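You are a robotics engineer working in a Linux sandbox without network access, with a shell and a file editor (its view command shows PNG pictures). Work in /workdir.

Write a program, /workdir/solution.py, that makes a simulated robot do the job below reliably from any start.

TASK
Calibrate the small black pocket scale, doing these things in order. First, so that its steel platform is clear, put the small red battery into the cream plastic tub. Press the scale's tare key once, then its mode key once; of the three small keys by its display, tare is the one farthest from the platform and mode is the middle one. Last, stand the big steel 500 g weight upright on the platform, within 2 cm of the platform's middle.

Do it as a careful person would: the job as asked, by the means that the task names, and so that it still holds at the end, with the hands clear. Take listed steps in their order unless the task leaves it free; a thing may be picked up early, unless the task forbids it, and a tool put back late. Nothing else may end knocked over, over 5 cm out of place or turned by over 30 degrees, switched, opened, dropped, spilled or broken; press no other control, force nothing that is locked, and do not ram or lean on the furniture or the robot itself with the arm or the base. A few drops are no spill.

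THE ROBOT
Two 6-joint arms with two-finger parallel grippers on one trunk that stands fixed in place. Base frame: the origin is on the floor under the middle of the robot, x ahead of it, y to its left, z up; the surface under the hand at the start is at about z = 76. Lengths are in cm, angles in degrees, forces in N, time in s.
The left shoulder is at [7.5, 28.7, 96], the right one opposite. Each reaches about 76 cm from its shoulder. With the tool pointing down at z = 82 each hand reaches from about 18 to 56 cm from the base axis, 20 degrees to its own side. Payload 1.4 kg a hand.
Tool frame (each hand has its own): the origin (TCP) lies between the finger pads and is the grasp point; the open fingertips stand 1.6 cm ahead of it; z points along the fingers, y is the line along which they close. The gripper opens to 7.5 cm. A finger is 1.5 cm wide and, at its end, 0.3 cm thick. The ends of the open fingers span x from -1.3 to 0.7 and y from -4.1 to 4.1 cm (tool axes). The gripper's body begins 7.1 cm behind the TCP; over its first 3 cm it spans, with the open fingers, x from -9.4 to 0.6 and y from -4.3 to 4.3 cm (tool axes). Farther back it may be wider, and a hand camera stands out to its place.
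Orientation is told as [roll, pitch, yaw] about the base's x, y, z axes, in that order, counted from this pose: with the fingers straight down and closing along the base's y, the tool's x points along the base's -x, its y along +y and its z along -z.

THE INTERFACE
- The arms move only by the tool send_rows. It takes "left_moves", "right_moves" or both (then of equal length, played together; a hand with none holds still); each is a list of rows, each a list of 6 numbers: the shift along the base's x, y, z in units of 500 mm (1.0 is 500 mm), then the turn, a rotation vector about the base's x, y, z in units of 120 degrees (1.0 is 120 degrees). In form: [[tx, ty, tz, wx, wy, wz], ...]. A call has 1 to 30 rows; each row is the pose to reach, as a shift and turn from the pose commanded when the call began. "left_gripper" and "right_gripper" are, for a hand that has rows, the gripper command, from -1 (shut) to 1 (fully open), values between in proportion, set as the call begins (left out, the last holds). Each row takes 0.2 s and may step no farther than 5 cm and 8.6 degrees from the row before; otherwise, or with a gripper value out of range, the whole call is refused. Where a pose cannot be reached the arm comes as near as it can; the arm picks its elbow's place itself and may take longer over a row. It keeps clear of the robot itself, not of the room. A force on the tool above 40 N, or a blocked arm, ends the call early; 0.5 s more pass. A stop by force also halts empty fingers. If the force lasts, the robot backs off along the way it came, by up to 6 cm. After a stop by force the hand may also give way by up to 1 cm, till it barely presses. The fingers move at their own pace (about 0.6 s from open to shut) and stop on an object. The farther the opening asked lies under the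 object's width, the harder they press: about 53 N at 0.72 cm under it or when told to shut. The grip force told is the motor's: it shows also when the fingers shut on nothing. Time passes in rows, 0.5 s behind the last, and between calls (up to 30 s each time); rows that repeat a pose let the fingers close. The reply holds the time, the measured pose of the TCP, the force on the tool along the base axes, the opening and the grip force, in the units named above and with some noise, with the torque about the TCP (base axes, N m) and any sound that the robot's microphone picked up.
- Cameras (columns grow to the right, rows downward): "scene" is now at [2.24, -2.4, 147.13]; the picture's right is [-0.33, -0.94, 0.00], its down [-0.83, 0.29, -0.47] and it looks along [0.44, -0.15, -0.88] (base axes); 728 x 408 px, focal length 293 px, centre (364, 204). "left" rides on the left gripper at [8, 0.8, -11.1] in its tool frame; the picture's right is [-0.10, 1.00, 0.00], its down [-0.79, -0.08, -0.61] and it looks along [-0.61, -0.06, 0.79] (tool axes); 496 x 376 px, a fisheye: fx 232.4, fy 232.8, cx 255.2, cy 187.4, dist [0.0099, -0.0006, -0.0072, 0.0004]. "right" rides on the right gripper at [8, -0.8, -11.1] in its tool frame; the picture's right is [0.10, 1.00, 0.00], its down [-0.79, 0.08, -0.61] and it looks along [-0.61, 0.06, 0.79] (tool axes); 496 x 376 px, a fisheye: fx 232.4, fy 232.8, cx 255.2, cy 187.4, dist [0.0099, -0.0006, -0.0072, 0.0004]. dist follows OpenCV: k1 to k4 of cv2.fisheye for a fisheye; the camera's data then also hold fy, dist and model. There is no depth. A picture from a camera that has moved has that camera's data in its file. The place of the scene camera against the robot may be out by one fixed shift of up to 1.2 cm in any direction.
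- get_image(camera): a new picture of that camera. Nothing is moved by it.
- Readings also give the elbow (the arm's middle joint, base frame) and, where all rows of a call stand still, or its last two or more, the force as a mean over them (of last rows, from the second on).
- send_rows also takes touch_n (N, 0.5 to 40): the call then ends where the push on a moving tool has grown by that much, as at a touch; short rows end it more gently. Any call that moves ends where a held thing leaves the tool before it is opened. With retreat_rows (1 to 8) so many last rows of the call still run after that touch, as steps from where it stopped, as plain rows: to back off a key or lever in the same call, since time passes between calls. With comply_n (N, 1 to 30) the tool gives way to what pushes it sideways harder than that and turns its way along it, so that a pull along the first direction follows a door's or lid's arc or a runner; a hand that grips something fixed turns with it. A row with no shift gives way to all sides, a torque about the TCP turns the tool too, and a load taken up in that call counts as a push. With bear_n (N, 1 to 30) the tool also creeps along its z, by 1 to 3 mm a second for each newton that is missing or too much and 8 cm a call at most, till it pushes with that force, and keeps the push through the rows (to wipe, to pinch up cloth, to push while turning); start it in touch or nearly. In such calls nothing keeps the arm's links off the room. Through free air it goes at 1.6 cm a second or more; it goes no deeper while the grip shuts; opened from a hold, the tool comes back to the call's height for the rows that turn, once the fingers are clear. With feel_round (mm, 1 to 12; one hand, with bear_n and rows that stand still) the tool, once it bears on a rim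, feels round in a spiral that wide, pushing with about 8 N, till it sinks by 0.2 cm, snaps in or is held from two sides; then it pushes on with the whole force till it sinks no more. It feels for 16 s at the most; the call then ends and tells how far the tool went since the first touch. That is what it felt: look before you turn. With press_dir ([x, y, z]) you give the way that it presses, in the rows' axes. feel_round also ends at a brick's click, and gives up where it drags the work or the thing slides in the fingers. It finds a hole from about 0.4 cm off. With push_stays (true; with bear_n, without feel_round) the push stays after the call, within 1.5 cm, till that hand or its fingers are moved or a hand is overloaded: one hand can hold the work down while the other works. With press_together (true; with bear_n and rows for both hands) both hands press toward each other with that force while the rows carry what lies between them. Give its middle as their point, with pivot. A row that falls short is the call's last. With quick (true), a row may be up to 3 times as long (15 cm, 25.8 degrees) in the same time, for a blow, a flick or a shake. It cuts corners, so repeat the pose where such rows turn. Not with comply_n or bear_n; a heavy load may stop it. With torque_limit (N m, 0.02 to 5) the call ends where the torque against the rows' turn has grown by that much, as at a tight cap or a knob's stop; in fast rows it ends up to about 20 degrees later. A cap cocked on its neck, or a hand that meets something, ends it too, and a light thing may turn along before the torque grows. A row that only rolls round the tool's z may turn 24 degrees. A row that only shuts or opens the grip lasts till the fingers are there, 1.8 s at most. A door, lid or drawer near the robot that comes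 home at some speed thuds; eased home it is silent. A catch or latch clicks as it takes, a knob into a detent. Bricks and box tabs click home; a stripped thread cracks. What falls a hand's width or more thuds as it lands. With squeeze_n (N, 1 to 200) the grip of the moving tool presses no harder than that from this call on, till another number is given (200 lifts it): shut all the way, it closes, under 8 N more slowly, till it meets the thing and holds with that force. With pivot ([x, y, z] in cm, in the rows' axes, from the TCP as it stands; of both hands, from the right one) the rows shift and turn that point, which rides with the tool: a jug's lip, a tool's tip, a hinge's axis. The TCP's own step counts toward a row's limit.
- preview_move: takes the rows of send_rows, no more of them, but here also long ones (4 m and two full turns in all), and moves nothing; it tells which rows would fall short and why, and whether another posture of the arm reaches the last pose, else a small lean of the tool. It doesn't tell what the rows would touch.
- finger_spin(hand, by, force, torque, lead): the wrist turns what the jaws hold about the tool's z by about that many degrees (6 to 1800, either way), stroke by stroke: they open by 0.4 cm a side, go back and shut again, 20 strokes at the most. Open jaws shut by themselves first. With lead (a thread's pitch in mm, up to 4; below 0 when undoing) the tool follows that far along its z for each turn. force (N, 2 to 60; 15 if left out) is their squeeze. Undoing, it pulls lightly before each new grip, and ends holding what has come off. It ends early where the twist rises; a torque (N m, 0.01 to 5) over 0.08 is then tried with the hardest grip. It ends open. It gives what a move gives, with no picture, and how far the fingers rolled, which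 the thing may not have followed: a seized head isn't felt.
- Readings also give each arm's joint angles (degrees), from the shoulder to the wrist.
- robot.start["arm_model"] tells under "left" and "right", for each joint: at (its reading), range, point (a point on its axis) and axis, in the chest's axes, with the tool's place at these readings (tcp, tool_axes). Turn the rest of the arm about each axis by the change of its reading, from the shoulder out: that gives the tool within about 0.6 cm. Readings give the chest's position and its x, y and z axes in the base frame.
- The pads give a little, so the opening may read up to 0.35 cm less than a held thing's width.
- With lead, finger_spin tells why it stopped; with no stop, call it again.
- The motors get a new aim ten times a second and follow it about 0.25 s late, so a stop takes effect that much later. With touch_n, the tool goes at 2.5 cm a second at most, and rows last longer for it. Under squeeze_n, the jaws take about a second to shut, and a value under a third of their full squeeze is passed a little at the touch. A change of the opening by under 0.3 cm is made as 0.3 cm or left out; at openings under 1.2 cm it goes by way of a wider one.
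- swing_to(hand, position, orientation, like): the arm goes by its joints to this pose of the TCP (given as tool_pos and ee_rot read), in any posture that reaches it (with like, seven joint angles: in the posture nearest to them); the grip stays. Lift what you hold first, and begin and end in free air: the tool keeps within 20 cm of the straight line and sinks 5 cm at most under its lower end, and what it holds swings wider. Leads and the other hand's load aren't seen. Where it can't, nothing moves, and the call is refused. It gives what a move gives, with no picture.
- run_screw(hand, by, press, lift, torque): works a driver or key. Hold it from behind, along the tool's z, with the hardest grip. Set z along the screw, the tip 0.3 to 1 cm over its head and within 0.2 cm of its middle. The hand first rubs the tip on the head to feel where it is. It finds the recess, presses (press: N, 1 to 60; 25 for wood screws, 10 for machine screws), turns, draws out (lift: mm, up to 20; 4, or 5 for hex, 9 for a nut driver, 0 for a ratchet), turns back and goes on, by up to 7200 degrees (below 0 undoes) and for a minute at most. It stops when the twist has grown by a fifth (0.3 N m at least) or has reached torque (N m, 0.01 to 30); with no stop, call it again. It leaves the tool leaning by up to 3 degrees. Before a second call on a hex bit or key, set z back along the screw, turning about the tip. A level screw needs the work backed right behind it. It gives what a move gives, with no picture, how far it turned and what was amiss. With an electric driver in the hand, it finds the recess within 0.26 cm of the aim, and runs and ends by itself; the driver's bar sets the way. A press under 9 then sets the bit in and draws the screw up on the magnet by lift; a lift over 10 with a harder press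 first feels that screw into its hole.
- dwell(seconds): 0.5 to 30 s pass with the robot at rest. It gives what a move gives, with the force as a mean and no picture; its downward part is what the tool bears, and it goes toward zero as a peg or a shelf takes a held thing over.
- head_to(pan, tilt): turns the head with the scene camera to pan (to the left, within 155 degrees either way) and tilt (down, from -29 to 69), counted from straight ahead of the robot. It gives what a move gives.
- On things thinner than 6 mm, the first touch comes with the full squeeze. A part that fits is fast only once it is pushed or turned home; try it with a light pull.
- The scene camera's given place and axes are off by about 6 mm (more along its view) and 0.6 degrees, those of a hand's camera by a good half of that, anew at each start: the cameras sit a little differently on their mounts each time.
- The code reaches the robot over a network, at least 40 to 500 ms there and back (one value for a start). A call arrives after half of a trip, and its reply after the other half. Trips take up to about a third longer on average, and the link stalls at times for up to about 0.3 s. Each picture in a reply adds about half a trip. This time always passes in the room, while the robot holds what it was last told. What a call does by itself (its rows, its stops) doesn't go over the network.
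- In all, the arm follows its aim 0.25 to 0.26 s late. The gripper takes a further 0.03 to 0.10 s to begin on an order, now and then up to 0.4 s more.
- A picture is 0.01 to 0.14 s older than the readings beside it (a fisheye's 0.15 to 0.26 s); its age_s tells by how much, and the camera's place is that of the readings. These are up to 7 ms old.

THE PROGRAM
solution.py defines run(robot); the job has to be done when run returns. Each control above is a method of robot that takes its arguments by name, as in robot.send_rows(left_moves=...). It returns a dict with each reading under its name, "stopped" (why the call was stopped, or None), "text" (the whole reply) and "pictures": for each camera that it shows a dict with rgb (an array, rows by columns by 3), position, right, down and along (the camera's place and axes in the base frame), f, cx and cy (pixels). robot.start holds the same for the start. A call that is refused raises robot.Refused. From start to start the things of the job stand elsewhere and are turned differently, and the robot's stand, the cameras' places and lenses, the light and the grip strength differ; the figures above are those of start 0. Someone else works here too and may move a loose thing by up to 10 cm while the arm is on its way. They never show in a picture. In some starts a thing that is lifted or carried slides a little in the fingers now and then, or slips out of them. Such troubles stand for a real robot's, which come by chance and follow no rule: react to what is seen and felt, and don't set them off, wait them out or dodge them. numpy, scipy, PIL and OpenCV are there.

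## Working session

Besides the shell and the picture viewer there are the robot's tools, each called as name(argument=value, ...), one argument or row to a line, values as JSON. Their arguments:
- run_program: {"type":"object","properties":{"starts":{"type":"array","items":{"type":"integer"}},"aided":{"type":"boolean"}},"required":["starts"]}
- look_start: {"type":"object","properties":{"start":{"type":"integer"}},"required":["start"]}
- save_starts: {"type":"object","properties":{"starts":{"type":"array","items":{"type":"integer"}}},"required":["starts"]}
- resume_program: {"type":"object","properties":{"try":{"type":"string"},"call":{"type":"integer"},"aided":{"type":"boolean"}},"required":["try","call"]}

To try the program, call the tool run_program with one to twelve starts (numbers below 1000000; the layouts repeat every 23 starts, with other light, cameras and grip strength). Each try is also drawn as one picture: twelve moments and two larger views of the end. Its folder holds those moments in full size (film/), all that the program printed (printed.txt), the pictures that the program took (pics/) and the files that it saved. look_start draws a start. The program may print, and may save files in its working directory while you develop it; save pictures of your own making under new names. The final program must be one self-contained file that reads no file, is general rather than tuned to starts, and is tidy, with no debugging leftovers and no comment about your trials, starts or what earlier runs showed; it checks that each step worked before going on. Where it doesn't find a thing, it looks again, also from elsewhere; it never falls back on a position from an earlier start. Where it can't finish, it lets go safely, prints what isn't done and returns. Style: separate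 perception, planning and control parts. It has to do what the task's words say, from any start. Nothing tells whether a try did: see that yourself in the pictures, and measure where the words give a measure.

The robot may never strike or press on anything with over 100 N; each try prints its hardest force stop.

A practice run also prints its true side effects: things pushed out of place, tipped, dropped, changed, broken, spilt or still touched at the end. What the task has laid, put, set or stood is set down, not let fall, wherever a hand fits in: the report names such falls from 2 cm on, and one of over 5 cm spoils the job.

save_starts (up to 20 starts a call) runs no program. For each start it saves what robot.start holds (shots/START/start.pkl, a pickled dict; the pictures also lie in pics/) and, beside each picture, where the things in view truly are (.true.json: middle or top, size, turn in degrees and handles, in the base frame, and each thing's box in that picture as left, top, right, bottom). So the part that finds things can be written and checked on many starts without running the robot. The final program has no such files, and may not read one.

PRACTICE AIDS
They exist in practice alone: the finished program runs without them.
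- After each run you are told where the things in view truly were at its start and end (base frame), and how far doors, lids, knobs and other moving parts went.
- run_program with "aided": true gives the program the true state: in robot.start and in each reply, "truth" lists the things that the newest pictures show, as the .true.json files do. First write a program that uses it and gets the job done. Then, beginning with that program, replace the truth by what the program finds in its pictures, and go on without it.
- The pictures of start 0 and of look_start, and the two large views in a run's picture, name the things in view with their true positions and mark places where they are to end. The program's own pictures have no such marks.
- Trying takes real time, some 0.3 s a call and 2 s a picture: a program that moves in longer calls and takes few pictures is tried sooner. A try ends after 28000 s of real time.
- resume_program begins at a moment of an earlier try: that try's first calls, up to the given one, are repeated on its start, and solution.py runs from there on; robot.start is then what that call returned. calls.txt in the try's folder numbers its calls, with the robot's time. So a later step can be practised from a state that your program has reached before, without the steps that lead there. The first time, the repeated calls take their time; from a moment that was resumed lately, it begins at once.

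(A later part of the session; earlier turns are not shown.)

run_program(
  starts=[49,4,10,51],
  aided=true,
)

```text
start 49: the program ran to its end; ended at 178 s after 112 calls; force stops 0; side effects: none; picture: runs/021_start49/film.png
truly, at the start (base frame, cm): battery middle [48.0, 1.9, 78.6], turned 162.0 degrees; spent battery tub middle [40.6, 9.6, 79.0], turned 20.0 degrees; calibration weight middle [43.9, -25.7, 79.3], turned -67.0 degrees; pocket scale platform top [49.9, 0.0, 78.1], turned -90.0 degrees; pocket scale middle [48.5, 0.0, 77.1], turned -90.0 degrees; weighing dish middle [60.5, 27.5, 77.1], turned -90.0 degrees; tester slider middle [59.4, -33.7, 77.7], slid to 0.0 (shut 0.0, open 2.0)
truly, at the end (base frame, cm): battery middle [40.4, 10.0, 76.9], turned 148.0 degrees; spent battery tub middle [40.6, 9.6, 79.0], turned 20.0 degrees; calibration weight middle [49.5, -0.4, 81.4], turned -64.0 degrees; pocket scale platform top [49.9, -0.2, 78.1], turned -89.0 degrees; weighing dish middle [60.5, 27.5, 77.1], turned -90.0 degrees; battery tester middle [61.6, -37.0, 77.0], turned -90.0 degrees
truly, parts that move: tester slider slides from 0 (shut) to 20 (open) mm: 0 at the start, 0 to 0 on the way, 0 at the end; left work table drawer slides from 0 (shut) to 661 (open) mm: 0 at the start, 0 to 0 on the way, 0 at the end; right work table drawer slides from 0 (shut) to 661 (open) mm: 0 at the start, 0 to 0 on the way, 0 at the end; tare key slides from 0 (shut) to 1 (open) mm: -0 at the start, -0 to -0 on the way, -0 at the end; mode key slides from 0 (shut) to 1 (open) mm: -0 at the start, -0 to -0 on the way, -0 at the end; power key slides from 0 (shut) to 1 (open) mm: -0 at the start, -0 to -0 on the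 way, -0 at the end; case hook turns from 0 (shut) to 70 (open) degrees: 0 at the start, 0 to 0 on the way, 0 at the end; weight case lid turns from 0 (shut) to 92 (open) degrees: -0 at the start, -0 to -0 on the way, -0 at the end
The job is done.

start 4: the program ran to its end; ended at 182 s after 188 calls; force stops 0; side effects: none; picture: runs/021_start4/film.png
truly, at the start (base frame, cm): battery middle [31.9, -25.9, 78.6], turned -61.0 degrees; spent battery tub middle [42.1, -9.3, 79.0], turned -25.0 degrees; calibration weight middle [24.0, -44.0, 79.3], turned 144.0 degrees; pocket scale platform top [35.3, -28.2, 78.1], turned -135.0 degrees; pocket scale middle [34.3, -27.2, 77.1], turned -135.0 degrees; tester slider middle [18.2, -58.8, 77.7], slid to 0.0 (shut 0.0, open 2.0); woven mat middle [50.2, -46.0, 76.1], its own corners [[54.8, -18.0, 76.1], [22.3, -50.6, 76.1], [45.6, -73.9, 76.1], [78.1, -41.4, 76.1]], 100% lying open; battery tester middle [17.4, -62.6, 77.0], turned -135.0 degrees
truly, at the end (base frame, cm): battery middle [42.1, -9.2, 76.9], turned 23.0 degrees; spent battery tub middle [42.1, -9.3, 79.0], turned -25.0 degrees; calibration weight middle [35.3, -28.0, 81.4], turned 141.0 degrees; pocket scale platform top [35.3, -28.2, 78.1], turned -135.0 degrees; pocket scale middle [34.3, -27.2, 77.1], turned -135.0 degrees; tester slider middle [18.2, -58.8, 77.7], slid to 0.0 (shut 0.0, open 2.0); woven mat middle [50.2, -46.0, 76.1], its own corners [[54.8, -18.0, 76.1], [22.3, -50.6, 76.1], [45.6, -73.9, 76.1], [78.1, -41.4, 76.1]], 100% lying open; battery tester middle [17.4, -62.6, 77.0], turned -135.0 degrees
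truly, parts that move: tester slider slides from 0 (shut) to 20 (open) mm: 0 at the start, 0 to 0 on the way, 0 at the end; left work table drawer slides from 0 (shut) to 661 (open) mm: 0 at the start, 0 to 0 on the way, 0 at the end; tare key slides from 0 (shut) to 1 (open) mm: -0 at the start, -0 to -0 on the way, -0 at the end; mode key slides from 0 (shut) to 1 (open) mm: -0 at the start, -0 to -0 on the way, -0 at the end; power key slides from 0 (shut) to 1 (open) mm: -0 at the start, -0 to -0 on the way, -0 at the end; right work table drawer slides from 0 (shut) to 661 (open) mm: 0 at the start, 0 to 0 on the way, 0 at the end; case hook turns from 0 (shut) to 70 (open) degrees: 0 at the start, 0 to 0 on the way, 0 at the end; weight case lid turns from 0 (shut) to 92 (open) degrees: -0 at the start, -0 to -0 on the way, -0 at the end
The job is done.

start 10: the program ran to its end; ended at 220 s after 129 calls; force stops 0; side effects: none; picture: runs/021_start10/film.png
truly, at the start (base frame, cm): battery middle [42.1, -4.3, 78.6], turned -174.0 degrees; spent battery tub middle [44.7, 19.2, 79.0], turned 6.0 degrees; calibration weight middle [40.2, -32.2, 79.3], turned -88.0 degrees; pocket scale platform top [44.9, -5.0, 78.1], turned -90.0 degrees; pocket scale middle [43.5, -5.0, 77.1], turned -90.0 degrees; tester slider middle [54.4, -38.7, 77.7], slid to 0.0 (shut 0.0, open 2.0); battery tester middle [56.6, -42.0, 77.0], turned -90.0 degrees; weighing dish middle [55.5, 22.5, 77.1], turned -90.0 degrees
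truly, at the end (base frame, cm): battery middle [44.5, 19.6, 76.9], turned 161.0 degrees; spent battery tub middle [44.7, 19.2, 79.0], turned 6.0 degrees; tare key middle [38.6, -7.0, 77.9], slid to -0.0 (shut 0.0, open 0.1); mode key middle [39.3, -7.0, 77.9], slid to -0.0 (shut 0.0, open 0.1); calibration weight middle [44.9, -4.7, 81.4], turned -86.0 degrees; pocket scale platform top [44.9, -5.0, 78.1], turned -90.0 degrees; power key middle [39.9, -7.0, 77.9], slid to -0.0 (shut 0.0, open 0.1); tester slider middle [54.4, -38.7, 77.7], slid to 0.0 (shut 0.0, open 2.0); weighing dish middle [55.5, 22.5, 77.1], turned -90.0 degrees; pocket scale middle [43.5, -5.0, 77.1], turned -90.0 degrees; battery tester middle [56.6, -42.0, 77.0], turned -90.0 degrees; teaspoon middle [60.0, 42.0, 76.7], turned -82.0 degrees
truly, parts that move: tester slider slides from 0 (shut) to 20 (open) mm: 0 at the start, 0 to 0 on the way, 0 at the end; right work table drawer slides from 0 (shut) to 661 (open) mm: 0 at the start, 0 to 0 on the way, 0 at the end; left work table drawer slides from 0 (shut) to 661 (open) mm: 0 at the start, 0 to 0 on the way, 0 at the end; tare key slides from 0 (shut) to 1 (open) mm: -0 at the start, -0 to -0 on the way, -0 at the end; mode key slides from 0 (shut) to 1 (open) mm: -0 at the start, -0 to -0 on the way, -0 at the end; power key slides from 0 (shut) to 1 (open) mm: -0 at the start, -0 to -0 on the way, -0 at the end; case hook turns from 0 (shut) to 70 (open) degrees: 0 at the start, 0 to 0 on the way, 0 at the end; weight case lid turns from 0 (shut) to 92 (open) degrees: -0 at the start, -0 to -0 on the way, -0 at the end
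Trouble: the thing under the hand has been moved.
The job is done.

start 51: the program ran to its end; ended at 211 s after 132 calls; force stops 0; side effects: none; picture: runs/021_start51/film.png
truly, at the start (base frame, cm): battery middle [42.3, 5.1, 78.6], turned 146.0 degrees; spent battery tub middle [46.7, 34.0, 79.0], turned 95.0 degrees; calibration weight middle [33.1, -12.8, 79.3], turned 61.0 degrees; pocket scale platform top [44.9, 5.0, 78.1], turned -90.0 degrees; pocket scale middle [43.5, 5.0, 77.1], turned -90.0 degrees; tester slider middle [54.4, -28.7, 77.7], slid to 0.0 (shut 0.0, open 2.0)
truly, at the end (base frame, cm): spent battery tub middle [46.5, 34.2, 79.0], turned 95.0 degrees; tare key middle [38.6, 3.0, 77.9], slid to -0.0 (shut 0.0, open 0.1); mode key middle [39.3, 3.0, 77.9], slid to -0.0 (shut 0.0, open 0.1); calibration weight middle [44.6, 4.8, 81.4], turned 42.0 degrees; pocket scale platform top [44.9, 5.0, 78.1], turned -90.0 degrees; tester slider middle [54.4, -28.7, 77.7], slid to 0.0 (shut 0.0, open 2.0); weighing dish middle [55.5, 32.5, 77.1], turned -90.0 degrees; wash bowl middle [40.0, -60.5, 78.8], turned -90.0 degrees; battery tester middle [56.6, -32.0, 77.0], turned -90.0 degrees; power key middle [39.9, 3.0, 77.9], slid to -0.0 (shut 0.0, open 0.1); pocket scale middle [43.5, 5.0, 77.1], turned -90.0 degrees
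truly, parts that move: tester slider slides from 0 (shut) to 20 (open) mm: 0 at the start, 0 to 0 on the way, 0 at the end; left work table drawer slides from 0 (shut) to 661 (open) mm: 0 at the start, 0 to 0 on the way, 0 at the end; tare key slides from 0 (shut) to 1 (open) mm: -0 at the start, -0 to -0 on the way, -0 at the end; mode key slides from 0 (shut) to 1 (open) mm: -0 at the start, -0 to -0 on the way, -0 at the end; power key slides from 0 (shut) to 1 (open) mm: -0 at the start, -0 to -0 on the way, -0 at the end; right work table drawer slides from 0 (shut) to 661 (open) mm: 0 at the start, 0 to 0 on the way, 0 at the end; case hook turns from 0 (shut) to 70 (open) degrees: 0 at the start, 0 to 0 on the way, 0 at the end
The job is done.
```

```bash
cd /workdir; for s in 49 51; do echo == $s; python rp.py 021_start$s 70 200 | grep -v "^views" | cut -c1-150 | tail -42; done
```

```text
== 49
76 r move [ 41.13 -26.23  87.71] err [-0.23 -0.11 -0.29]
77    weight_on_table (n2 s0.91 v1.00) [ 43.37 -26.67  75.51] rel [  2.23  -0.5  -12.22]
81   grip 6.6 6.65
82    weight_on_table (n1 s0.89 v1.00) [ 43.53 -26.63  75.28] rel [  2.39  -0.47 -12.45]
83 r move [ 43.05 -26.73  85.45] err [ 0.06 -0.05 -0.04]
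84    weight_on_table (n33 s0.80 v1.00) [ 43.72 -26.4   75.32] rel [  0.67   0.26 -10.15]
85 r move [ 43.2  -26.55  82.37] err [ 0.03 -0.11  0.05]
86    weight_on_table (n1 s0.95 v1.00) [ 43.73 -26.26  75.4 ] rel [ 0.52  0.25 -6.99]
87 r move [ 43.19 -26.18  76.49] err [ 0.01  0.12 -0.11]
88   grip 0.0 3.75
89   bear -4.9 [ 43.18 -26.37  76.52]
90 r move [ 42.91 -26.35  77.92] err [-0.25  0.03 -0.3 ]
91    slide -0.13 (n1 s0.95 v0.93)
92 r move [ 48.67 -10.42  78.17] err [ 0.15 -0.44 -0.02]
93    slide -0.17 (n1 s0.95 v0.95)
93    scale (n2 s0.92 v0.87) [49.52 -0.89 75.76] tilt 0.6 edge-tare [ 4.85 -7.56  0.37]
94 r move [ 49.06 -10.41  80.1 ] err [ 0.11 -0.1  -0.79]
95    slide -0.16 (n1 s0.97 v0.93)
95    scale (n1 s0.92 v0.92) [49.85 -0.92 76.03] tilt 0.1 edge-tare [ 4.95 -7.56  2.07]
96 r move [ 48.74 -10.39  80.65] err [-0.27  0.   -0.23]
97    slide -0.15 (n1 s0.95 v0.95)
97    scale (n1 s0.98 v0.92) [49.78 -0.95 75.99] tilt 0.2 edge-tare [ 4.69 -7.6   2.62]
98 r move [49.8  -6.72 81.42] err [ 0.2  -0.14  0.67]
99    slide -0.18 (n1 s0.84 v0.93)
99    scale (n1 s0.98 v0.87) [49.45 -0.53 75.99] tilt 0.5 edge-tare [ 5.68 -4.14  3.41]
100 r move [49.85 -3.21 80.92] err [-0.1  -0.13 -0.17]
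101    slide -0.44 (n5 s0.69 v0.90)
101    scale (n1 s0.99 v0.82) [48.86 -0.63 76.06] tilt 0.3 edge-tare [ 5.87 -0.46  2.87]
102 r move [49.81 -1.24 81.02] err [ 0.09 -0.21  0.14]
103    slide -0.55 (n1 s0.91 v0.88)
103    scale (n1 s0.95 v0.84) [48.67 -0.88 76.11] tilt 0.5 edge-tare [5.73 1.74 2.84]
104 r move [49.45 -0.92 79.5 ] err [ 0.02 -0.02 -0.38]
105 r move [49.43 -0.95 79.35] err [-0.02 -0.02  0.3 ]
106   bear 3.43 [49.27 -1.02 78.98]
107   grip 6.6 6.65
108 r move [45.86 -1.25 82.14] err [ 0.03  0.05 -0.17]
109 r move [46.01 -1.15 88.69] err [0.13 0.08 0.59]
110 r move [47.11 -1.01 89.07] err [0.04 0.23 0.47]
111    scale (n1 s0.97 v0.86) [48.66 -1.23 76.06] tilt 0.2 edge-tare [ 3.04  1.95 10.98]
111    weight_on_scale (n1 s1.00 v1.00) [49.6  -1.34 78.1 ] rel [  2.52  -0.5  -10.92]
112 r move [ 25.43 -32.23  99.02] err [-0.03 -0.21 -0.32]
112 >> The job is done.
== 51
91 r move [ 30.23 -14.42  88.27] err [0.23 0.12 0.27]
92    weight_on_table (n9 s0.82 v1.00) [ 34.31 -13.78  75.73] rel [  4.08   0.61 -12.54]
101   grip 6.6 6.6
102    weight_on_table (n1 s0.82 v1.00) [ 34.52 -13.67  75.49] rel [  4.33   0.7  -12.76]
103 r move [ 33.68 -14.04  85.42] err [-0.35 -0.09 -0.27]
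104    weight_on_table (n1 s0.82 v1.00) [ 34.54 -13.57  75.46] rel [ 0.85  0.46 -9.99]
105 r move [ 34.19 -13.92  82.43] err [ 0.12 -0.07 -0.03]
106    weight_on_table (n1 s0.86 v1.00) [ 34.51 -13.61  75.58] rel [ 0.28  0.3  -6.89]
107 r move [ 33.91 -13.87  76.85] err [-0.12  0.01  0.07]
108   grip 0.0 3.74
109   bear -4.9 [ 33.86 -13.86  76.9 ]
110 r move [ 33.86 -13.84  78.46] err [ 0.01  0.03 -0.14]
111    slide -0.08 (n1 s0.95 v0.93)
112 r move [45.   -5.04 78.03] err [-0.22 -0.19 -0.53]
113    slide 0.40 (n1 s0.95 v0.95)
113    scale (n1 s0.91 v0.86) [45.36  4.07 75.77] tilt 0.3 edge-tare [ 4.83 -7.18  0.27]
114 r move [44.99 -5.13 80.46] err [ 0.    0.06 -0.61]
115    slide 0.39 (n1 s0.97 v0.95)
115    scale (n1 s0.98 v0.92) [45.38  3.84 76.03] tilt 0.0 edge-tare [ 4.84 -7.1   2.43]
116 r move [44.81 -5.32 80.86] err [-0.2  -0.12 -0.22]
117    slide 0.41 (n1 s1.00 v0.95)
117    scale (n1 s0.96 v0.92) [45.4   3.74 76.04] tilt 0.1 edge-tare [ 4.63 -7.2   2.81]
118 r move [45.52 -1.58 81.37] err [0.06 0.01 0.42]
119    slide 0.36 (n1 s1.00 v0.95)
119    scale (n1 s1.00 v0.86) [45.15  3.97 76.05] tilt 0.4 edge-tare [ 5.31 -3.61  3.34]
120 r move [45.93  2.05 81.16] err [ 0.15  0.02 -0.01]
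121    slide 0.39 (n1 s0.95 v0.95)
121    scale (n1 s0.94 v0.81) [44.94  3.77 76.14] tilt 0.4 edge-tare [5.67 0.21 2.98]
122 r move [45.87  3.72 80.98] err [ 0.03 -0.   -0.09]
123    slide 0.41 (n1 s0.97 v0.95)
123    scale (n1 s0.93 v0.84) [45.01  3.92 76.08] tilt 0.8 edge-tare [5.52 1.68 2.84]
124 r move [45.59  4.01 79.85] err [ 0.01  0.01 -0.23]
125 r move [45.57  3.88 79.73] err [-0.02 -0.12  0.33]
126   bear 3.43 [45.62  3.96 79.62]
127   grip 6.6 6.66
128 r move [42.07  3.4  82.87] err [0.15 0.04 0.23]
129 r move [42.2   3.48 88.23] err [0.12 0.08 0.13]
130 r move [43.33  3.71 88.96] err [0.06 0.18 0.36]
131    scale (n1 s0.99 v0.85) [44.81  3.99 76.02] tilt 0.6 edge-tare [ 3.05  1.63 10.9 ]
131    weight_on_scale (n1 s0.96 v1.00) [46.15  3.52 78.1 ] rel [  2.69  -0.02 -10.85]
132 r move [ 25.4  -32.11  99.28] err [-0.06 -0.11 -0.05]
132 >> The job is done.
```

View /workdir/v/a.png

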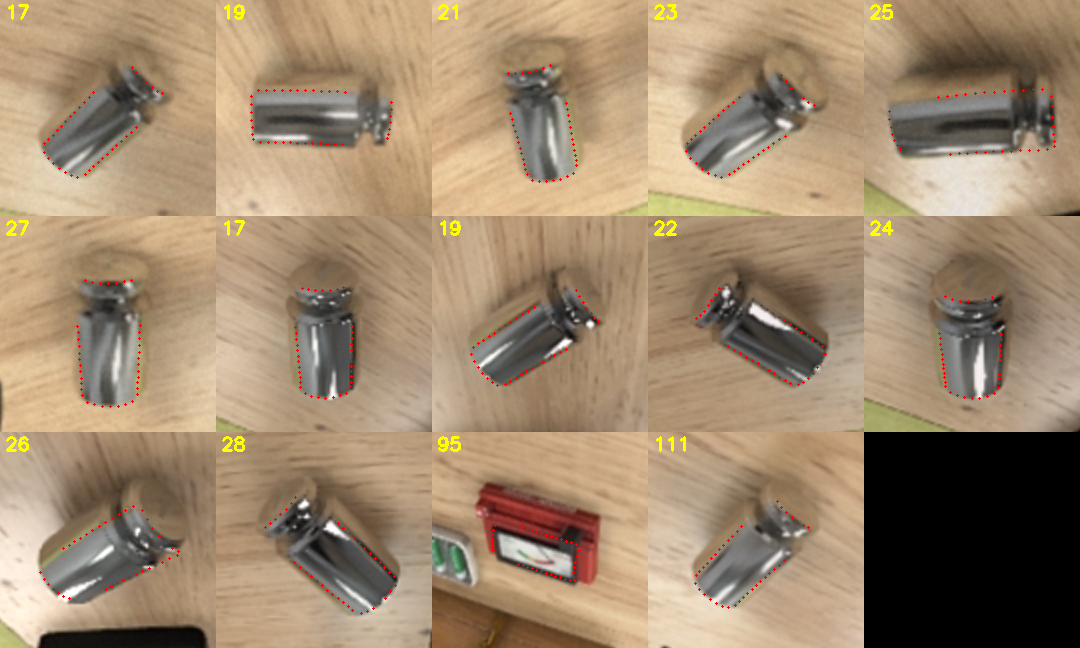

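```bash
cd /workdir
cp -r src src_ctx5
```

```text
(no output)
```

run_program(
  starts=[52,53,54,55,56,57,58,59,60,61,62,63],
  aided=true,
)

```text
start 52: the program ran to its end; ended at 200 s after 145 calls; force stops 0; side effects: none; picture: runs/022_start52/film.png
truly, at the start (base frame, cm): battery middle [47.0, -0.6, 78.6], turned -102.0 degrees; spent battery tub middle [37.7, 22.4, 79.0], turned 41.0 degrees; calibration weight middle [33.8, -24.9, 79.3], turned -82.0 degrees; pocket scale platform top [44.9, 0.0, 78.1], turned -90.0 degrees; pocket scale middle [43.5, 0.0, 77.1], turned -90.0 degrees; weighing dish middle [55.5, 27.5, 77.1], turned -90.0 degrees; tester slider middle [54.4, -33.7, 77.7], slid to 0.0 (shut 0.0, open 2.0); battery tester middle [56.6, -37.0, 77.0], turned -90.0 degrees; small weighing dish middle [65.0, 27.5, 76.8], turned -90.0 degrees
truly, at the end (base frame, cm): battery middle [37.2, 22.7, 76.9], turned -15.0 degrees; spent battery tub middle [37.6, 22.5, 79.0], turned 41.0 degrees; calibration weight middle [44.6, 0.1, 81.4], turned -92.0 degrees; pocket scale platform top [44.9, 0.0, 78.1], turned -90.0 degrees; tester slider middle [54.4, -33.7, 77.7], slid to 0.0 (shut 0.0, open 2.0); weighing dish middle [55.5, 27.5, 77.1], turned -90.0 degrees; battery tester middle [56.6, -37.0, 77.0], turned -90.0 degrees; pocket scale middle [43.5, 0.0, 77.1], turned -90.0 degrees; wash bowl middle [40.0, -65.5, 78.8], turned -90.0 degrees; teaspoon middle [60.0, 47.0, 76.7], turned -82.0 degrees
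truly, parts that move: tester slider slides from 0 (shut) to 20 (open) mm: 0 at the start, 0 to 0 on the way, 0 at the end; left work table drawer slides from 0 (shut) to 661 (open) mm: 0 at the start, 0 to 0 on the way, 0 at the end; right work table drawer slides from 0 (shut) to 661 (open) mm: 0 at the start, 0 to 0 on the way, 0 at the end; tare key slides from 0 (shut) to 1 (open) mm: -0 at the start, -0 to -0 on the way, -0 at the end; mode key slides from 0 (shut) to 1 (open) mm: -0 at the start, -0 to -0 on the way, -0 at the end; power key slides from 0 (shut) to 1 (open) mm: -0 at the start, -0 to -0 on the way, -0 at the end; case hook turns from 0 (shut) to 70 (open) degrees: 0 at the start, 0 to 0 on the way, 0 at the end
The job is done.

start 53: the program ran to its end; ended at 186 s after 113 calls; force stops 0; side effects: none; picture: runs/022_start53/film.png
truly, at the start (base frame, cm): battery middle [45.7, 1.3, 78.6], turned 103.0 degrees; spent battery tub middle [30.5, 13.2, 79.0], turned -172.0 degrees; calibration weight middle [45.2, -18.2, 79.3], turned -49.0 degrees; pocket scale platform top [44.9, 0.0, 78.1], turned -90.0 degrees; pocket scale middle [43.5, 0.0, 77.1], turned -90.0 degrees; weighing dish middle [55.5, 27.5, 77.1], turned -90.0 degrees; tester slider middle [54.4, -33.7, 77.7], slid to 0.0 (shut 0.0, open 2.0)
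truly, at the end (base frame, cm): battery middle [30.6, 13.0, 76.9], turned 149.0 degrees; spent battery tub middle [30.5, 13.2, 79.0], turned -172.0 degrees; calibration weight middle [44.9, 0.0, 81.4], turned -70.0 degrees; pocket scale platform top [44.9, 0.0, 78.1], turned -90.0 degrees; tester slider middle [54.4, -33.7, 77.7], slid to 0.0 (shut 0.0, open 2.0); weighing dish middle [55.5, 27.5, 77.1], turned -90.0 degrees; battery tester middle [56.6, -37.0, 77.0], turned -90.0 degrees; wash bowl middle [40.0, -65.5, 78.8], turned -90.0 degrees; pocket scale middle [43.5, 0.0, 77.1], turned -90.0 degrees; teaspoon middle [60.0, 47.0, 76.7], turned -82.0 degrees
truly, parts that move: tester slider slides from 0 (shut) to 20 (open) mm: 0 at the start, 0 to 0 on the way, 0 at the end; left work table drawer slides from 0 (shut) to 661 (open) mm: 0 at the start, 0 to 0 on the way, 0 at the end; tare key slides from 0 (shut) to 1 (open) mm: -0 at the start, -0 to -0 on the way, -0 at the end; mode key slides from 0 (shut) to 1 (open) mm: -0 at the start, -0 to -0 on the way, -0 at the end; power key slides from 0 (shut) to 1 (open) mm: -0 at the start, -0 to -0 on the way, -0 at the end; right work table drawer slides from 0 (shut) to 661 (open) mm: 0 at the start, 0 to 0 on the way, 0 at the end; case hook turns from 0 (shut) to 70 (open) degrees: 0 at the start, 0 to 0 on the way, 0 at the end
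The job is done.

start 54: the program ran to its end; ended at 185 s after 120 calls; force stops 0; side effects: none; picture: runs/022_start54/film.png
truly, at the start (base frame, cm): battery middle [44.1, -1.8, 78.6], turned 60.0 degrees; spent battery tub middle [42.2, 29.8, 79.0], turned 116.0 degrees; calibration weight middle [41.3, -12.8, 79.3], turned -127.0 degrees; pocket scale platform top [44.9, 0.0, 78.1], turned -90.0 degrees; pocket scale middle [43.5, 0.0, 77.1], turned -90.0 degrees; wash bowl middle [40.0, -65.5, 78.8], turned -90.0 degrees; weighing dish middle [55.5, 27.5, 77.1], turned -90.0 degrees; tester slider middle [54.4, -33.7, 77.7], slid to 0.0 (shut 0.0, open 2.0); battery tester middle [56.6, -37.0, 77.0], turned -90.0 degrees; battery middle [63.0, -46.2, 76.9], turned 0.0 degrees; battery middle [63.0, -48.7, 76.9], turned 0.0 degrees; battery tray middle [63.0, -50.0, 76.6], turned -90.0 degrees; battery middle [63.0, -53.7, 76.9], turned 0.0 degrees; small weighing dish middle [65.0, 27.5, 76.8], turned -90.0 degrees
truly, at the end (base frame, cm): battery middle [42.2, 29.6, 76.9], turned -177.0 degrees; spent battery tub middle [42.2, 29.8, 79.0], turned 116.0 degrees; tare key middle [38.6, -2.0, 77.9], slid to -0.0 (shut 0.0, open 0.1); mode key middle [39.3, -2.0, 77.9], slid to -0.0 (shut 0.0, open 0.1); calibration weight middle [44.6, 0.0, 81.4], turned -152.0 degrees; pocket scale platform top [44.9, 0.0, 78.1], turned -90.0 degrees; weighing dish middle [55.5, 27.5, 77.1], turned -90.0 degrees; tester slider middle [54.4, -33.7, 77.7], slid to 0.0 (shut 0.0, open 2.0); power key middle [39.9, -2.0, 77.9], slid to -0.0 (shut 0.0, open 0.1); battery tester middle [56.6, -37.0, 77.0], turned -90.0 degrees; pocket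 scale middle [43.5, 0.0, 77.1], turned -90.0 degrees; wash bowl middle [40.0, -65.5, 78.8], turned -90.0 degrees; teaspoon middle [60.0, 47.0, 76.7], turned -82.0 degrees
truly, parts that move: tester slider slides from 0 (shut) to 20 (open) mm: 0 at the start, 0 to 0 on the way, 0 at the end; left work table drawer slides from 0 (shut) to 661 (open) mm: 0 at the start, 0 to 0 on the way, 0 at the end; mode key slides from 0 (shut) to 1 (open) mm: -0 at the start, -0 to -0 on the way, -0 at the end; power key slides from 0 (shut) to 1 (open) mm: -0 at the start, -0 to -0 on the way, -0 at the end; right work table drawer slides from 0 (shut) to 661 (open) mm: 0 at the start, 0 to 0 on the way, 0 at the end; tare key slides from 0 (shut) to 1 (open) mm: -0 at the start, -0 to -0 on the way, -0 at the end; case hook turns from 0 (shut) to 70 (open) degrees: 0 at the start, 0 to 0 on the way, 0 at the end
The job is done.

start 55: the program ran to its end; ended at 197 s after 105 calls; force stops 0; side effects: none; picture: runs/022_start55/film.png
truly, at the start (base frame, cm): battery middle [50.6, 1.6, 78.6], turned 110.0 degrees; spent battery tub middle [51.3, 19.3, 79.0], turned -162.0 degrees; calibration weight middle [46.3, -17.3, 79.3], turned -171.0 degrees; pocket scale platform top [49.9, 0.0, 78.1], turned -90.0 degrees; pocket scale middle [48.5, 0.0, 77.1], turned -90.0 degrees; weighing dish middle [60.5, 27.5, 77.1], turned -90.0 degrees
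truly, at the end (base frame, cm): battery middle [50.9, 19.5, 76.9], turned 166.0 degrees; spent battery tub middle [51.3, 19.3, 79.0], turned -162.0 degrees; tare key middle [43.6, -2.0, 77.9], slid to -0.0 (shut 0.0, open 0.1); mode key middle [44.3, -2.0, 77.9], slid to -0.0 (shut 0.0, open 0.1); calibration weight middle [49.1, -0.5, 81.4], turned -174.0 degrees; pocket scale platform top [49.9, 0.0, 78.1], turned -90.0 degrees; tester slider middle [59.4, -33.7, 77.7], slid to 0.0 (shut 0.0, open 2.0); weighing dish middle [60.5, 27.5, 77.1], turned -90.0 degrees; power key middle [44.9, -2.0, 77.9], slid to -0.0 (shut 0.0, open 0.1); battery tester middle [61.6, -37.0, 77.0], turned -90.0 degrees
truly, parts that move: tester slider slides from 0 (shut) to 20 (open) mm: 0 at the start, 0 to 0 on the way, 0 at the end; left work table drawer slides from 0 (shut) to 661 (open) mm: 0 at the start, 0 to 0 on the way, 0 at the end; tare key slides from 0 (shut) to 1 (open) mm: -0 at the start, -0 to -0 on the way, -0 at the end; mode key slides from 0 (shut) to 1 (open) mm: -0 at the start, -0 to -0 on the way, -0 at the end; power key slides from 0 (shut) to 1 (open) mm: -0 at the start, -0 to -0 on the way, -0 at the end; right work table drawer slides from 0 (shut) to 661 (open) mm: 0 at the start, 0 to 0 on the way, 0 at the end; case hook turns from 0 (shut) to 70 (open) degrees: 0 at the start, 0 to 0 on the way, 0 at the end
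The job is done.

start 56: the program ran to its end; ended at 170 s after 106 calls; force stops 0; side effects: none; picture: runs/022_start56/film.png
truly, at the start (base frame, cm): battery middle [42.1, -4.3, 78.6], turned -174.0 degrees; spent battery tub middle [44.7, 19.2, 79.0], turned 6.0 degrees; calibration weight middle [40.2, -32.2, 79.3], turned -88.0 degrees; pocket scale platform top [44.9, -5.0, 78.1], turned -90.0 degrees; pocket scale middle [43.5, -5.0, 77.1], turned -90.0 degrees; tester slider middle [54.4, -38.7, 77.7], slid to 0.0 (shut 0.0, open 2.0); battery tester middle [56.6, -42.0, 77.0], turned -90.0 degrees; weighing dish middle [55.5, 22.5, 77.1], turned -90.0 degrees
truly, at the end (base frame, cm): battery middle [44.6, 19.4, 76.9], turned 161.0 degrees; spent battery tub middle [44.7, 19.2, 79.0], turned 6.0 degrees; tare key middle [38.6, -7.0, 77.9], slid to -0.0 (shut 0.0, open 0.1); mode key middle [39.3, -7.0, 77.9], slid to -0.0 (shut 0.0, open 0.1); calibration weight middle [44.6, -5.0, 81.4], turned -82.0 degrees; pocket scale platform top [44.9, -5.0, 78.1], turned -90.0 degrees; power key middle [39.9, -7.0, 77.9], slid to -0.0 (shut 0.0, open 0.1); tester slider middle [54.4, -38.7, 77.7], slid to 0.0 (shut 0.0, open 2.0); weighing dish middle [55.5, 22.5, 77.1], turned -90.0 degrees; pocket scale middle [43.5, -5.0, 77.1], turned -90.0 degrees; battery tester middle [56.6, -42.0, 77.0], turned -90.0 degrees; teaspoon middle [60.0, 42.0, 76.7], turned -82.0 degrees
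truly, parts that move: tester slider slides from 0 (shut) to 20 (open) mm: 0 at the start, 0 to 0 on the way, 0 at the end; right work table drawer slides from 0 (shut) to 661 (open) mm: 0 at the start, 0 to 0 on the way, 0 at the end; tare key slides from 0 (shut) to 1 (open) mm: -0 at the start, -0 to -0 on the way, -0 at the end; mode key slides from 0 (shut) to 1 (open) mm: -0 at the start, -0 to -0 on the way, -0 at the end; power key slides from 0 (shut) to 1 (open) mm: -0 at the start, -0 to -0 on the way, -0 at the end; left work table drawer slides from 0 (shut) to 661 (open) mm: 0 at the start, 0 to 0 on the way, 0 at the end; case hook turns from 0 (shut) to 70 (open) degrees: 0 at the start, 0 to 0 on the way, 0 at the end
The job is done.

start 57: the program ran to its end; ended at 213 s after 148 calls; force stops 0; side effects: none; picture: runs/022_start57/film.png
truly, at the start (base frame, cm): battery middle [39.8, 1.8, 78.6], turned 82.0 degrees; spent battery tub middle [30.1, 12.3, 79.0], turned -43.0 degrees; calibration weight middle [31.5, -15.5, 79.3], turned 99.0 degrees; pocket scale platform top [39.9, 0.0, 78.1], turned -90.0 degrees; pocket scale middle [38.5, 0.0, 77.1], turned -90.0 degrees; weighing dish middle [50.5, 27.5, 77.1], turned -90.0 degrees; tester slider middle [49.4, -33.7, 77.7], slid to 0.0 (shut 0.0, open 2.0)
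truly, at the end (base frame, cm): battery middle [30.2, 12.6, 76.9], turned 143.0 degrees; spent battery tub middle [30.1, 12.5, 79.0], turned -43.0 degrees; calibration weight middle [39.4, -0.1, 81.4], turned 72.0 degrees; pocket scale platform top [39.9, 0.0, 78.1], turned -90.0 degrees; tester slider middle [49.4, -33.7, 77.7], slid to 0.0 (shut 0.0, open 2.0); weighing dish middle [50.5, 27.5, 77.1], turned -90.0 degrees; battery tester middle [51.6, -37.0, 77.0], turned -90.0 degrees; teaspoon middle [55.0, 47.0, 76.7], turned -82.0 degrees; pocket scale middle [38.5, 0.0, 77.1], turned -90.0 degrees; wash bowl middle [35.0, -65.5, 78.8], turned -90.0 degrees; small weighing dish middle [60.0, 27.5, 76.8], turned -90.0 degrees; lid middle [65.0, 39.0, 84.2], turned -82.0 degrees; battery middle [58.0, -46.2, 76.9], turned 0.0 degrees
truly, parts that move: tester slider slides from 0 (shut) to 20 (open) mm: 0 at the start, 0 to 0 on the way, 0 at the end; tare key slides from 0 (shut) to 1 (open) mm: -0 at the start, -0 to -0 on the way, -0 at the end; mode key slides from 0 (shut) to 1 (open) mm: -0 at the start, -0 to -0 on the way, -0 at the end; power key slides from 0 (shut) to 1 (open) mm: -0 at the start, -0 to -0 on the way, -0 at the end; case hook turns from 0 (shut) to 70 (open) degrees: 0 at the start, 0 to 0 on the way, 0 at the end
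The job is done.

start 58: the program ran to its end; ended at 180 s after 110 calls; force stops 0; side effects: none; picture: runs/022_start58/film.png
truly, at the start (base frame, cm): battery middle [44.1, -2.3, 78.5], turned 62.0 degrees; spent battery tub middle [49.6, 16.2, 79.0], turned 20.0 degrees; calibration weight middle [54.0, -28.7, 79.3], turned -79.0 degrees; pocket scale platform top [49.9, -5.0, 78.1], turned -90.0 degrees; pocket scale middle [48.5, -5.0, 77.1], turned -90.0 degrees; tester slider middle [59.4, -38.7, 77.7], slid to 0.0 (shut 0.0, open 2.0); weighing dish middle [60.5, 22.5, 77.1], turned -90.0 degrees
truly, at the end (base frame, cm): battery middle [49.9, 16.3, 76.9], turned 157.0 degrees; spent battery tub middle [49.6, 16.2, 79.0], turned 20.0 degrees; tare key middle [43.6, -7.0, 77.9], slid to -0.0 (shut 0.0, open 0.1); mode key middle [44.3, -7.0, 77.9], slid to -0.0 (shut 0.0, open 0.1); calibration weight middle [49.6, -5.0, 81.4], turned -79.0 degrees; pocket scale platform top [49.9, -5.0, 78.1], turned -90.0 degrees; power key middle [44.9, -7.0, 77.9], slid to -0.0 (shut 0.0, open 0.1); tester slider middle [59.4, -38.7, 77.7], slid to 0.0 (shut 0.0, open 2.0); pocket scale middle [48.5, -5.0, 77.1], turned -90.0 degrees; battery tester middle [61.6, -42.0, 77.0], turned -90.0 degrees; weighing dish middle [60.5, 22.5, 77.1], turned -90.0 degrees
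truly, parts that move: tester slider slides from 0 (shut) to 20 (open) mm: 0 at the start, 0 to 0 on the way, 0 at the end; left work table drawer slides from 0 (shut) to 661 (open) mm: 0 at the start, 0 to 0 on the way, 0 at the end; tare key slides from 0 (shut) to 1 (open) mm: -0 at the start, -0 to -0 on the way, -0 at the end; mode key slides from 0 (shut) to 1 (open) mm: -0 at the start, -0 to -0 on the way, -0 at the end; power key slides from 0 (shut) to 1 (open) mm: -0 at the start, -0 to -0 on the way, -0 at the end; right work table drawer slides from 0 (shut) to 661 (open) mm: 0 at the start, 0 to 0 on the way, 0 at the end; case hook turns from 0 (shut) to 70 (open) degrees: 0 at the start, 0 to 0 on the way, 0 at the end
The job is done.

start 59: the program ran to its end; ended at 162 s after 99 calls; force stops 0; side effects: none; picture: runs/022_start59/film.png
truly, at the start (base frame, cm): battery middle [47.4, 1.8, 78.6], turned 158.0 degrees; spent battery tub middle [43.1, 19.0, 79.0], turned -146.0 degrees; calibration weight middle [48.3, -9.6, 79.3], turned 36.0 degrees; pocket scale platform top [44.9, 0.0, 78.1], turned -90.0 degrees; pocket scale middle [43.5, 0.0, 77.1], turned -90.0 degrees; tester slider middle [54.4, -33.7, 77.7], slid to 0.0 (shut 0.0, open 2.0); weighing dish middle [55.5, 27.5, 77.1], turned -90.0 degrees; battery tester middle [56.6, -37.0, 77.0], turned -90.0 degrees
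truly, at the end (base frame, cm): battery middle [42.9, 19.2, 76.9], turned 166.0 degrees; spent battery tub middle [43.1, 19.0, 79.0], turned -146.0 degrees; tare key middle [38.6, -2.0, 77.9], slid to -0.0 (shut 0.0, open 0.1); mode key middle [39.2, -2.0, 77.9], slid to -0.0 (shut 0.0, open 0.1); calibration weight middle [44.8, 0.0, 81.4], turned 6.0 degrees; pocket scale platform top [44.9, -0.1, 78.1], turned -91.0 degrees; tester slider middle [54.4, -33.7, 77.7], slid to 0.0 (shut 0.0, open 2.0); weighing dish middle [55.5, 27.5, 77.1], turned -90.0 degrees; battery tester middle [56.6, -37.0, 77.0], turned -90.0 degrees; power key middle [39.9, -2.0, 77.9], slid to -0.0 (shut 0.0, open 0.1); wash bowl middle [40.0, -65.5, 78.8], turned -90.0 degrees; pocket scale middle [43.5, -0.1, 77.1], turned -91.0 degrees; teaspoon middle [60.0, 47.0, 76.7], turned -82.0 degrees; battery middle [63.0, -46.2, 76.9], turned 0.0 degrees
truly, parts that move: tester slider slides from 0 (shut) to 20 (open) mm: 0 at the start, 0 to 0 on the way, 0 at the end; left work table drawer slides from 0 (shut) to 661 (open) mm: 0 at the start, 0 to 0 on the way, 0 at the end; right work table drawer slides from 0 (shut) to 661 (open) mm: 0 at the start, 0 to 0 on the way, 0 at the end; tare key slides from 0 (shut) to 1 (open) mm: -0 at the start, -0 to -0 on the way, -0 at the end; mode key slides from 0 (shut) to 1 (open) mm: -0 at the start, -0 to -0 on the way, -0 at the end; power key slides from 0 (shut) to 1 (open) mm: -0 at the start, -0 to -0 on the way, -0 at the end; case hook turns from 0 (shut) to 70 (open) degrees: 0 at the start, 0 to 0 on the way, 0 at the end; tester needle turns from -44 (shut) to 46 (open) degrees: -44 at the start, -44 to -44 on the way, -44 at the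 end
The job is done.

start 60: the program ran to its end; ended at 166 s after 109 calls; force stops 0; side effects: none; picture: runs/022_start60/film.png
truly, at the start (base frame, cm): battery middle [45.1, 2.0, 78.6], turned -177.0 degrees; spent battery tub middle [38.2, 15.3, 79.0], turned 18.0 degrees; calibration weight middle [50.5, -18.8, 79.3], turned 152.0 degrees; pocket scale platform top [49.9, 0.0, 78.1], turned -90.0 degrees; pocket scale middle [48.5, 0.0, 77.1], turned -90.0 degrees; tester slider middle [59.4, -33.7, 77.7], slid to 0.0 (shut 0.0, open 2.0)
truly, at the end (base frame, cm): battery middle [38.2, 15.3, 76.9], turned 157.0 degrees; spent battery tub middle [38.2, 15.3, 79.0], turned 18.0 degrees; calibration weight middle [49.4, 0.0, 81.4], turned 140.0 degrees; pocket scale platform top [49.9, 0.0, 78.1], turned -90.0 degrees; tester slider middle [59.4, -33.7, 77.7], slid to 0.0 (shut 0.0, open 2.0); weighing dish middle [60.5, 27.5, 77.1], turned -90.0 degrees; battery tester middle [61.6, -37.0, 77.0], turned -90.0 degrees; wash bowl middle [45.0, -65.5, 78.8], turned -90.0 degrees
truly, parts that move: tester slider slides from 0 (shut) to 20 (open) mm: 0 at the start, 0 to 0 on the way, 0 at the end; left work table drawer slides from 0 (shut) to 661 (open) mm: 0 at the start, 0 to 0 on the way, 0 at the end; right work table drawer slides from 0 (shut) to 661 (open) mm: 0 at the start, 0 to 0 on the way, 0 at the end; tare key slides from 0 (shut) to 1 (open) mm: -0 at the start, -0 to -0 on the way, -0 at the end; mode key slides from 0 (shut) to 1 (open) mm: -0 at the start, -0 to -0 on the way, -0 at the end; power key slides from 0 (shut) to 1 (open) mm: -0 at the start, -0 to -0 on the way, -0 at the end; case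 hook turns from 0 (shut) to 70 (open) degrees: 0 at the start, 0 to 0 on the way, 0 at the end
The job is done.

start 61: the program ran to its end; ended at 254 s after 228 calls; force stops 0; side effects: none; picture: runs/022_start61/film.png
truly, at the start (base frame, cm): battery middle [41.3, 1.8, 78.5], turned -7.0 degrees; spent battery tub middle [34.8, 23.7, 79.0], turned -49.0 degrees; calibration weight middle [40.4, -20.1, 79.3], turned 86.0 degrees; pocket scale platform top [44.9, 5.0, 78.1], turned -90.0 degrees; pocket scale middle [43.5, 5.0, 77.1], turned -90.0 degrees; tester slider middle [54.4, -28.7, 77.7], slid to 0.0 (shut 0.0, open 2.0); battery tester middle [56.6, -32.0, 77.0], turned -90.0 degrees; weighing dish middle [55.5, 32.5, 77.1], turned -90.0 degrees
truly, at the end (base frame, cm): battery middle [34.7, 23.7, 76.9], turned -15.0 degrees; spent battery tub middle [34.6, 23.8, 79.0], turned -46.0 degrees; tare key middle [38.6, 3.0, 77.9], slid to -0.0 (shut 0.0, open 0.1); mode key middle [39.3, 3.0, 77.9], slid to -0.0 (shut 0.0, open 0.1); calibration weight middle [44.9, 5.1, 81.4], turned 75.0 degrees; pocket scale platform top [44.9, 5.0, 78.1], turned -90.0 degrees; tester slider middle [54.4, -28.7, 77.7], slid to 0.0 (shut 0.0, open 2.0); battery tester middle [56.6, -32.0, 77.0], turned -90.0 degrees; wash bowl middle [40.0, -60.5, 78.8], turned -90.0 degrees; weighing dish middle [55.5, 32.5, 77.1], turned -90.0 degrees; power key middle [39.9, 3.0, 77.9], slid to -0.0 (shut 0.0, open 0.1); pocket scale middle [43.5, 5.0, 77.1], turned -90.0 degrees; battery middle [63.0, -41.2, 76.9], turned 0.0 degrees; battery middle [63.0, -43.7, 76.9], turned 0.0 degrees
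truly, parts that move: tester slider slides from 0 (shut) to 20 (open) mm: 0 at the start, 0 to 0 on the way, 0 at the end; tare key slides from 0 (shut) to 1 (open) mm: -0 at the start, -0 to -0 on the way, -0 at the end; mode key slides from 0 (shut) to 1 (open) mm: -0 at the start, -0 to -0 on the way, -0 at the end; power key slides from 0 (shut) to 1 (open) mm: -0 at the start, -0 to -0 on the way, -0 at the end; left work table drawer slides from 0 (shut) to 661 (open) mm: 0 at the start, 0 to 0 on the way, 0 at the end; tester needle turns from -44 (shut) to 46 (open) degrees: -44 at the start, -44 to -44 on the way, -44 at the end; case hook turns from 0 (shut) to 70 (open) degrees: 0 at the start, 0 to 0 on the way, 0 at the end; right work table drawer slides from 0 (shut) to 661 (open) mm: 0 at the start, 0 to 0 on the way, 0 at the end
Trouble: the weight is lost from sight.
Trouble: the right arm stopped short: stopped in row 6 (right hand): the held thing left the tool; the commanded pose is now the measured one.
The job is done.

start 62: the program ran to its end; ended at 205 s after 118 calls; force stops 0; side effects: none; picture: runs/022_start62/film.png
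truly, at the start (base frame, cm): battery middle [42.6, 2.5, 78.6], turned -134.0 degrees; spent battery tub middle [39.1, 19.8, 79.0], turned 153.0 degrees; calibration weight middle [47.1, -17.3, 79.3], turned 177.0 degrees; pocket scale platform top [44.9, 5.0, 78.1], turned -90.0 degrees; pocket scale middle [43.5, 5.0, 77.1], turned -90.0 degrees; weighing dish middle [55.5, 32.5, 77.1], turned -90.0 degrees; tester slider middle [54.4, -28.7, 77.7], slid to 0.0 (shut 0.0, open 2.0)
truly, at the end (base frame, cm): battery middle [39.1, 19.9, 76.9], turned 164.0 degrees; spent battery tub middle [39.1, 19.8, 79.0], turned 153.0 degrees; tare key middle [38.6, 3.0, 77.9], slid to -0.0 (shut 0.0, open 0.1); mode key middle [39.3, 3.0, 77.9], slid to -0.0 (shut 0.0, open 0.1); calibration weight middle [44.5, 5.0, 81.4], turned 144.0 degrees; pocket scale platform top [44.9, 5.0, 78.1], turned -90.0 degrees; tester slider middle [54.4, -28.7, 77.7], slid to 0.0 (shut 0.0, open 2.0); weighing dish middle [55.5, 32.5, 77.1], turned -90.0 degrees; power key middle [39.9, 3.0, 77.9], slid to -0.0 (shut 0.0, open 0.1); battery tester middle [56.6, -32.0, 77.0], turned -90.0 degrees; wash bowl middle [40.0, -60.5, 78.8], turned -90.0 degrees; pocket scale middle [43.5, 5.0, 77.1], turned -90.0 degrees
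truly, parts that move: tester slider slides from 0 (shut) to 20 (open) mm: 0 at the start, 0 to 0 on the way, 0 at the end; right work table drawer slides from 0 (shut) to 661 (open) mm: 0 at the start, 0 to 0 on the way, 0 at the end; left work table drawer slides from 0 (shut) to 661 (open) mm: 0 at the start, 0 to 0 on the way, 0 at the end; tare key slides from 0 (shut) to 1 (open) mm: -0 at the start, -0 to -0 on the way, -0 at the end; mode key slides from 0 (shut) to 1 (open) mm: -0 at the start, -0 to -0 on the way, -0 at the end; power key slides from 0 (shut) to 1 (open) mm: -0 at the start, -0 to -0 on the way, -0 at the end; case hook turns from 0 (shut) to 70 (open) degrees: 0 at the start, 0 to 0 on the way, 0 at the end; tester needle turns from -44 (shut) to 46 (open) degrees: -44 at the start, -44 to -44 on the way, -44 at the end
Trouble: the thing under the hand has been moved.
The job is done.

start 63: the program ran to its end; ended at 222 s after 128 calls; force stops 0; side effects: none; picture: runs/022_start63/film.png
truly, at the start (base frame, cm): battery middle [39.0, -3.6, 78.6], turned -64.0 degrees; spent battery tub middle [36.6, 6.3, 79.0], turned -167.0 degrees; calibration weight middle [38.1, -26.6, 79.3], turned -135.0 degrees; pocket scale platform top [39.9, -5.0, 78.1], turned -90.0 degrees; pocket scale middle [38.5, -5.0, 77.1], turned -90.0 degrees; tester slider middle [49.4, -38.7, 77.7], slid to 0.0 (shut 0.0, open 2.0); battery tester middle [51.6, -42.0, 77.0], turned -90.0 degrees; weighing dish middle [50.5, 22.5, 77.1], turned -90.0 degrees; woven mat middle [63.0, -7.0, 76.1], its own corners [[46.5, 16.0, 76.1], [46.5, -30.0, 76.1], [79.5, -30.0, 76.1], [79.5, 16.0, 76.1]], 100% lying open; small weighing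 dish middle [60.0, 22.5, 76.8], turned -90.0 degrees
truly, at the end (base frame, cm): battery middle [36.5, 6.4, 76.9], turned -32.0 degrees; spent battery tub middle [36.6, 6.3, 79.0], turned -167.0 degrees; calibration weight middle [39.6, -4.9, 81.4], turned -144.0 degrees; pocket scale platform top [39.9, -5.0, 78.1], turned -90.0 degrees; tester slider middle [49.4, -38.7, 77.7], slid to 0.0 (shut 0.0, open 2.0); battery tester middle [51.6, -42.0, 77.0], turned -90.0 degrees; weighing dish middle [50.5, 22.5, 77.1], turned -90.0 degrees; pocket scale middle [38.5, -5.0, 77.1], turned -90.0 degrees; teaspoon middle [55.0, 42.0, 76.7], turned -82.0 degrees; lid middle [65.0, 34.0, 84.2], turned -82.0 degrees; small weighing dish middle [60.0, 22.5, 76.8], turned -90.0 degrees; battery middle [58.0, -53.7, 76.9], turned 0.0 degrees; lentil jar middle [65.0, 34.0, 80.3], turned -82.0 degrees
truly, parts that move: tester slider slides from 0 (shut) to 20 (open) mm: 0 at the start, 0 to 0 on the way, 0 at the end; tare key slides from 0 (shut) to 1 (open) mm: -0 at the start, -0 to -0 on the way, -0 at the end; mode key slides from 0 (shut) to 1 (open) mm: -0 at the start, -0 to -0 on the way, -0 at the end; power key slides from 0 (shut) to 1 (open) mm: -0 at the start, -0 to -0 on the way, -0 at the end; case hook turns from 0 (shut) to 70 (open) degrees: 0 at the start, 0 to 0 on the way, 0 at the end
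The job is done.
```

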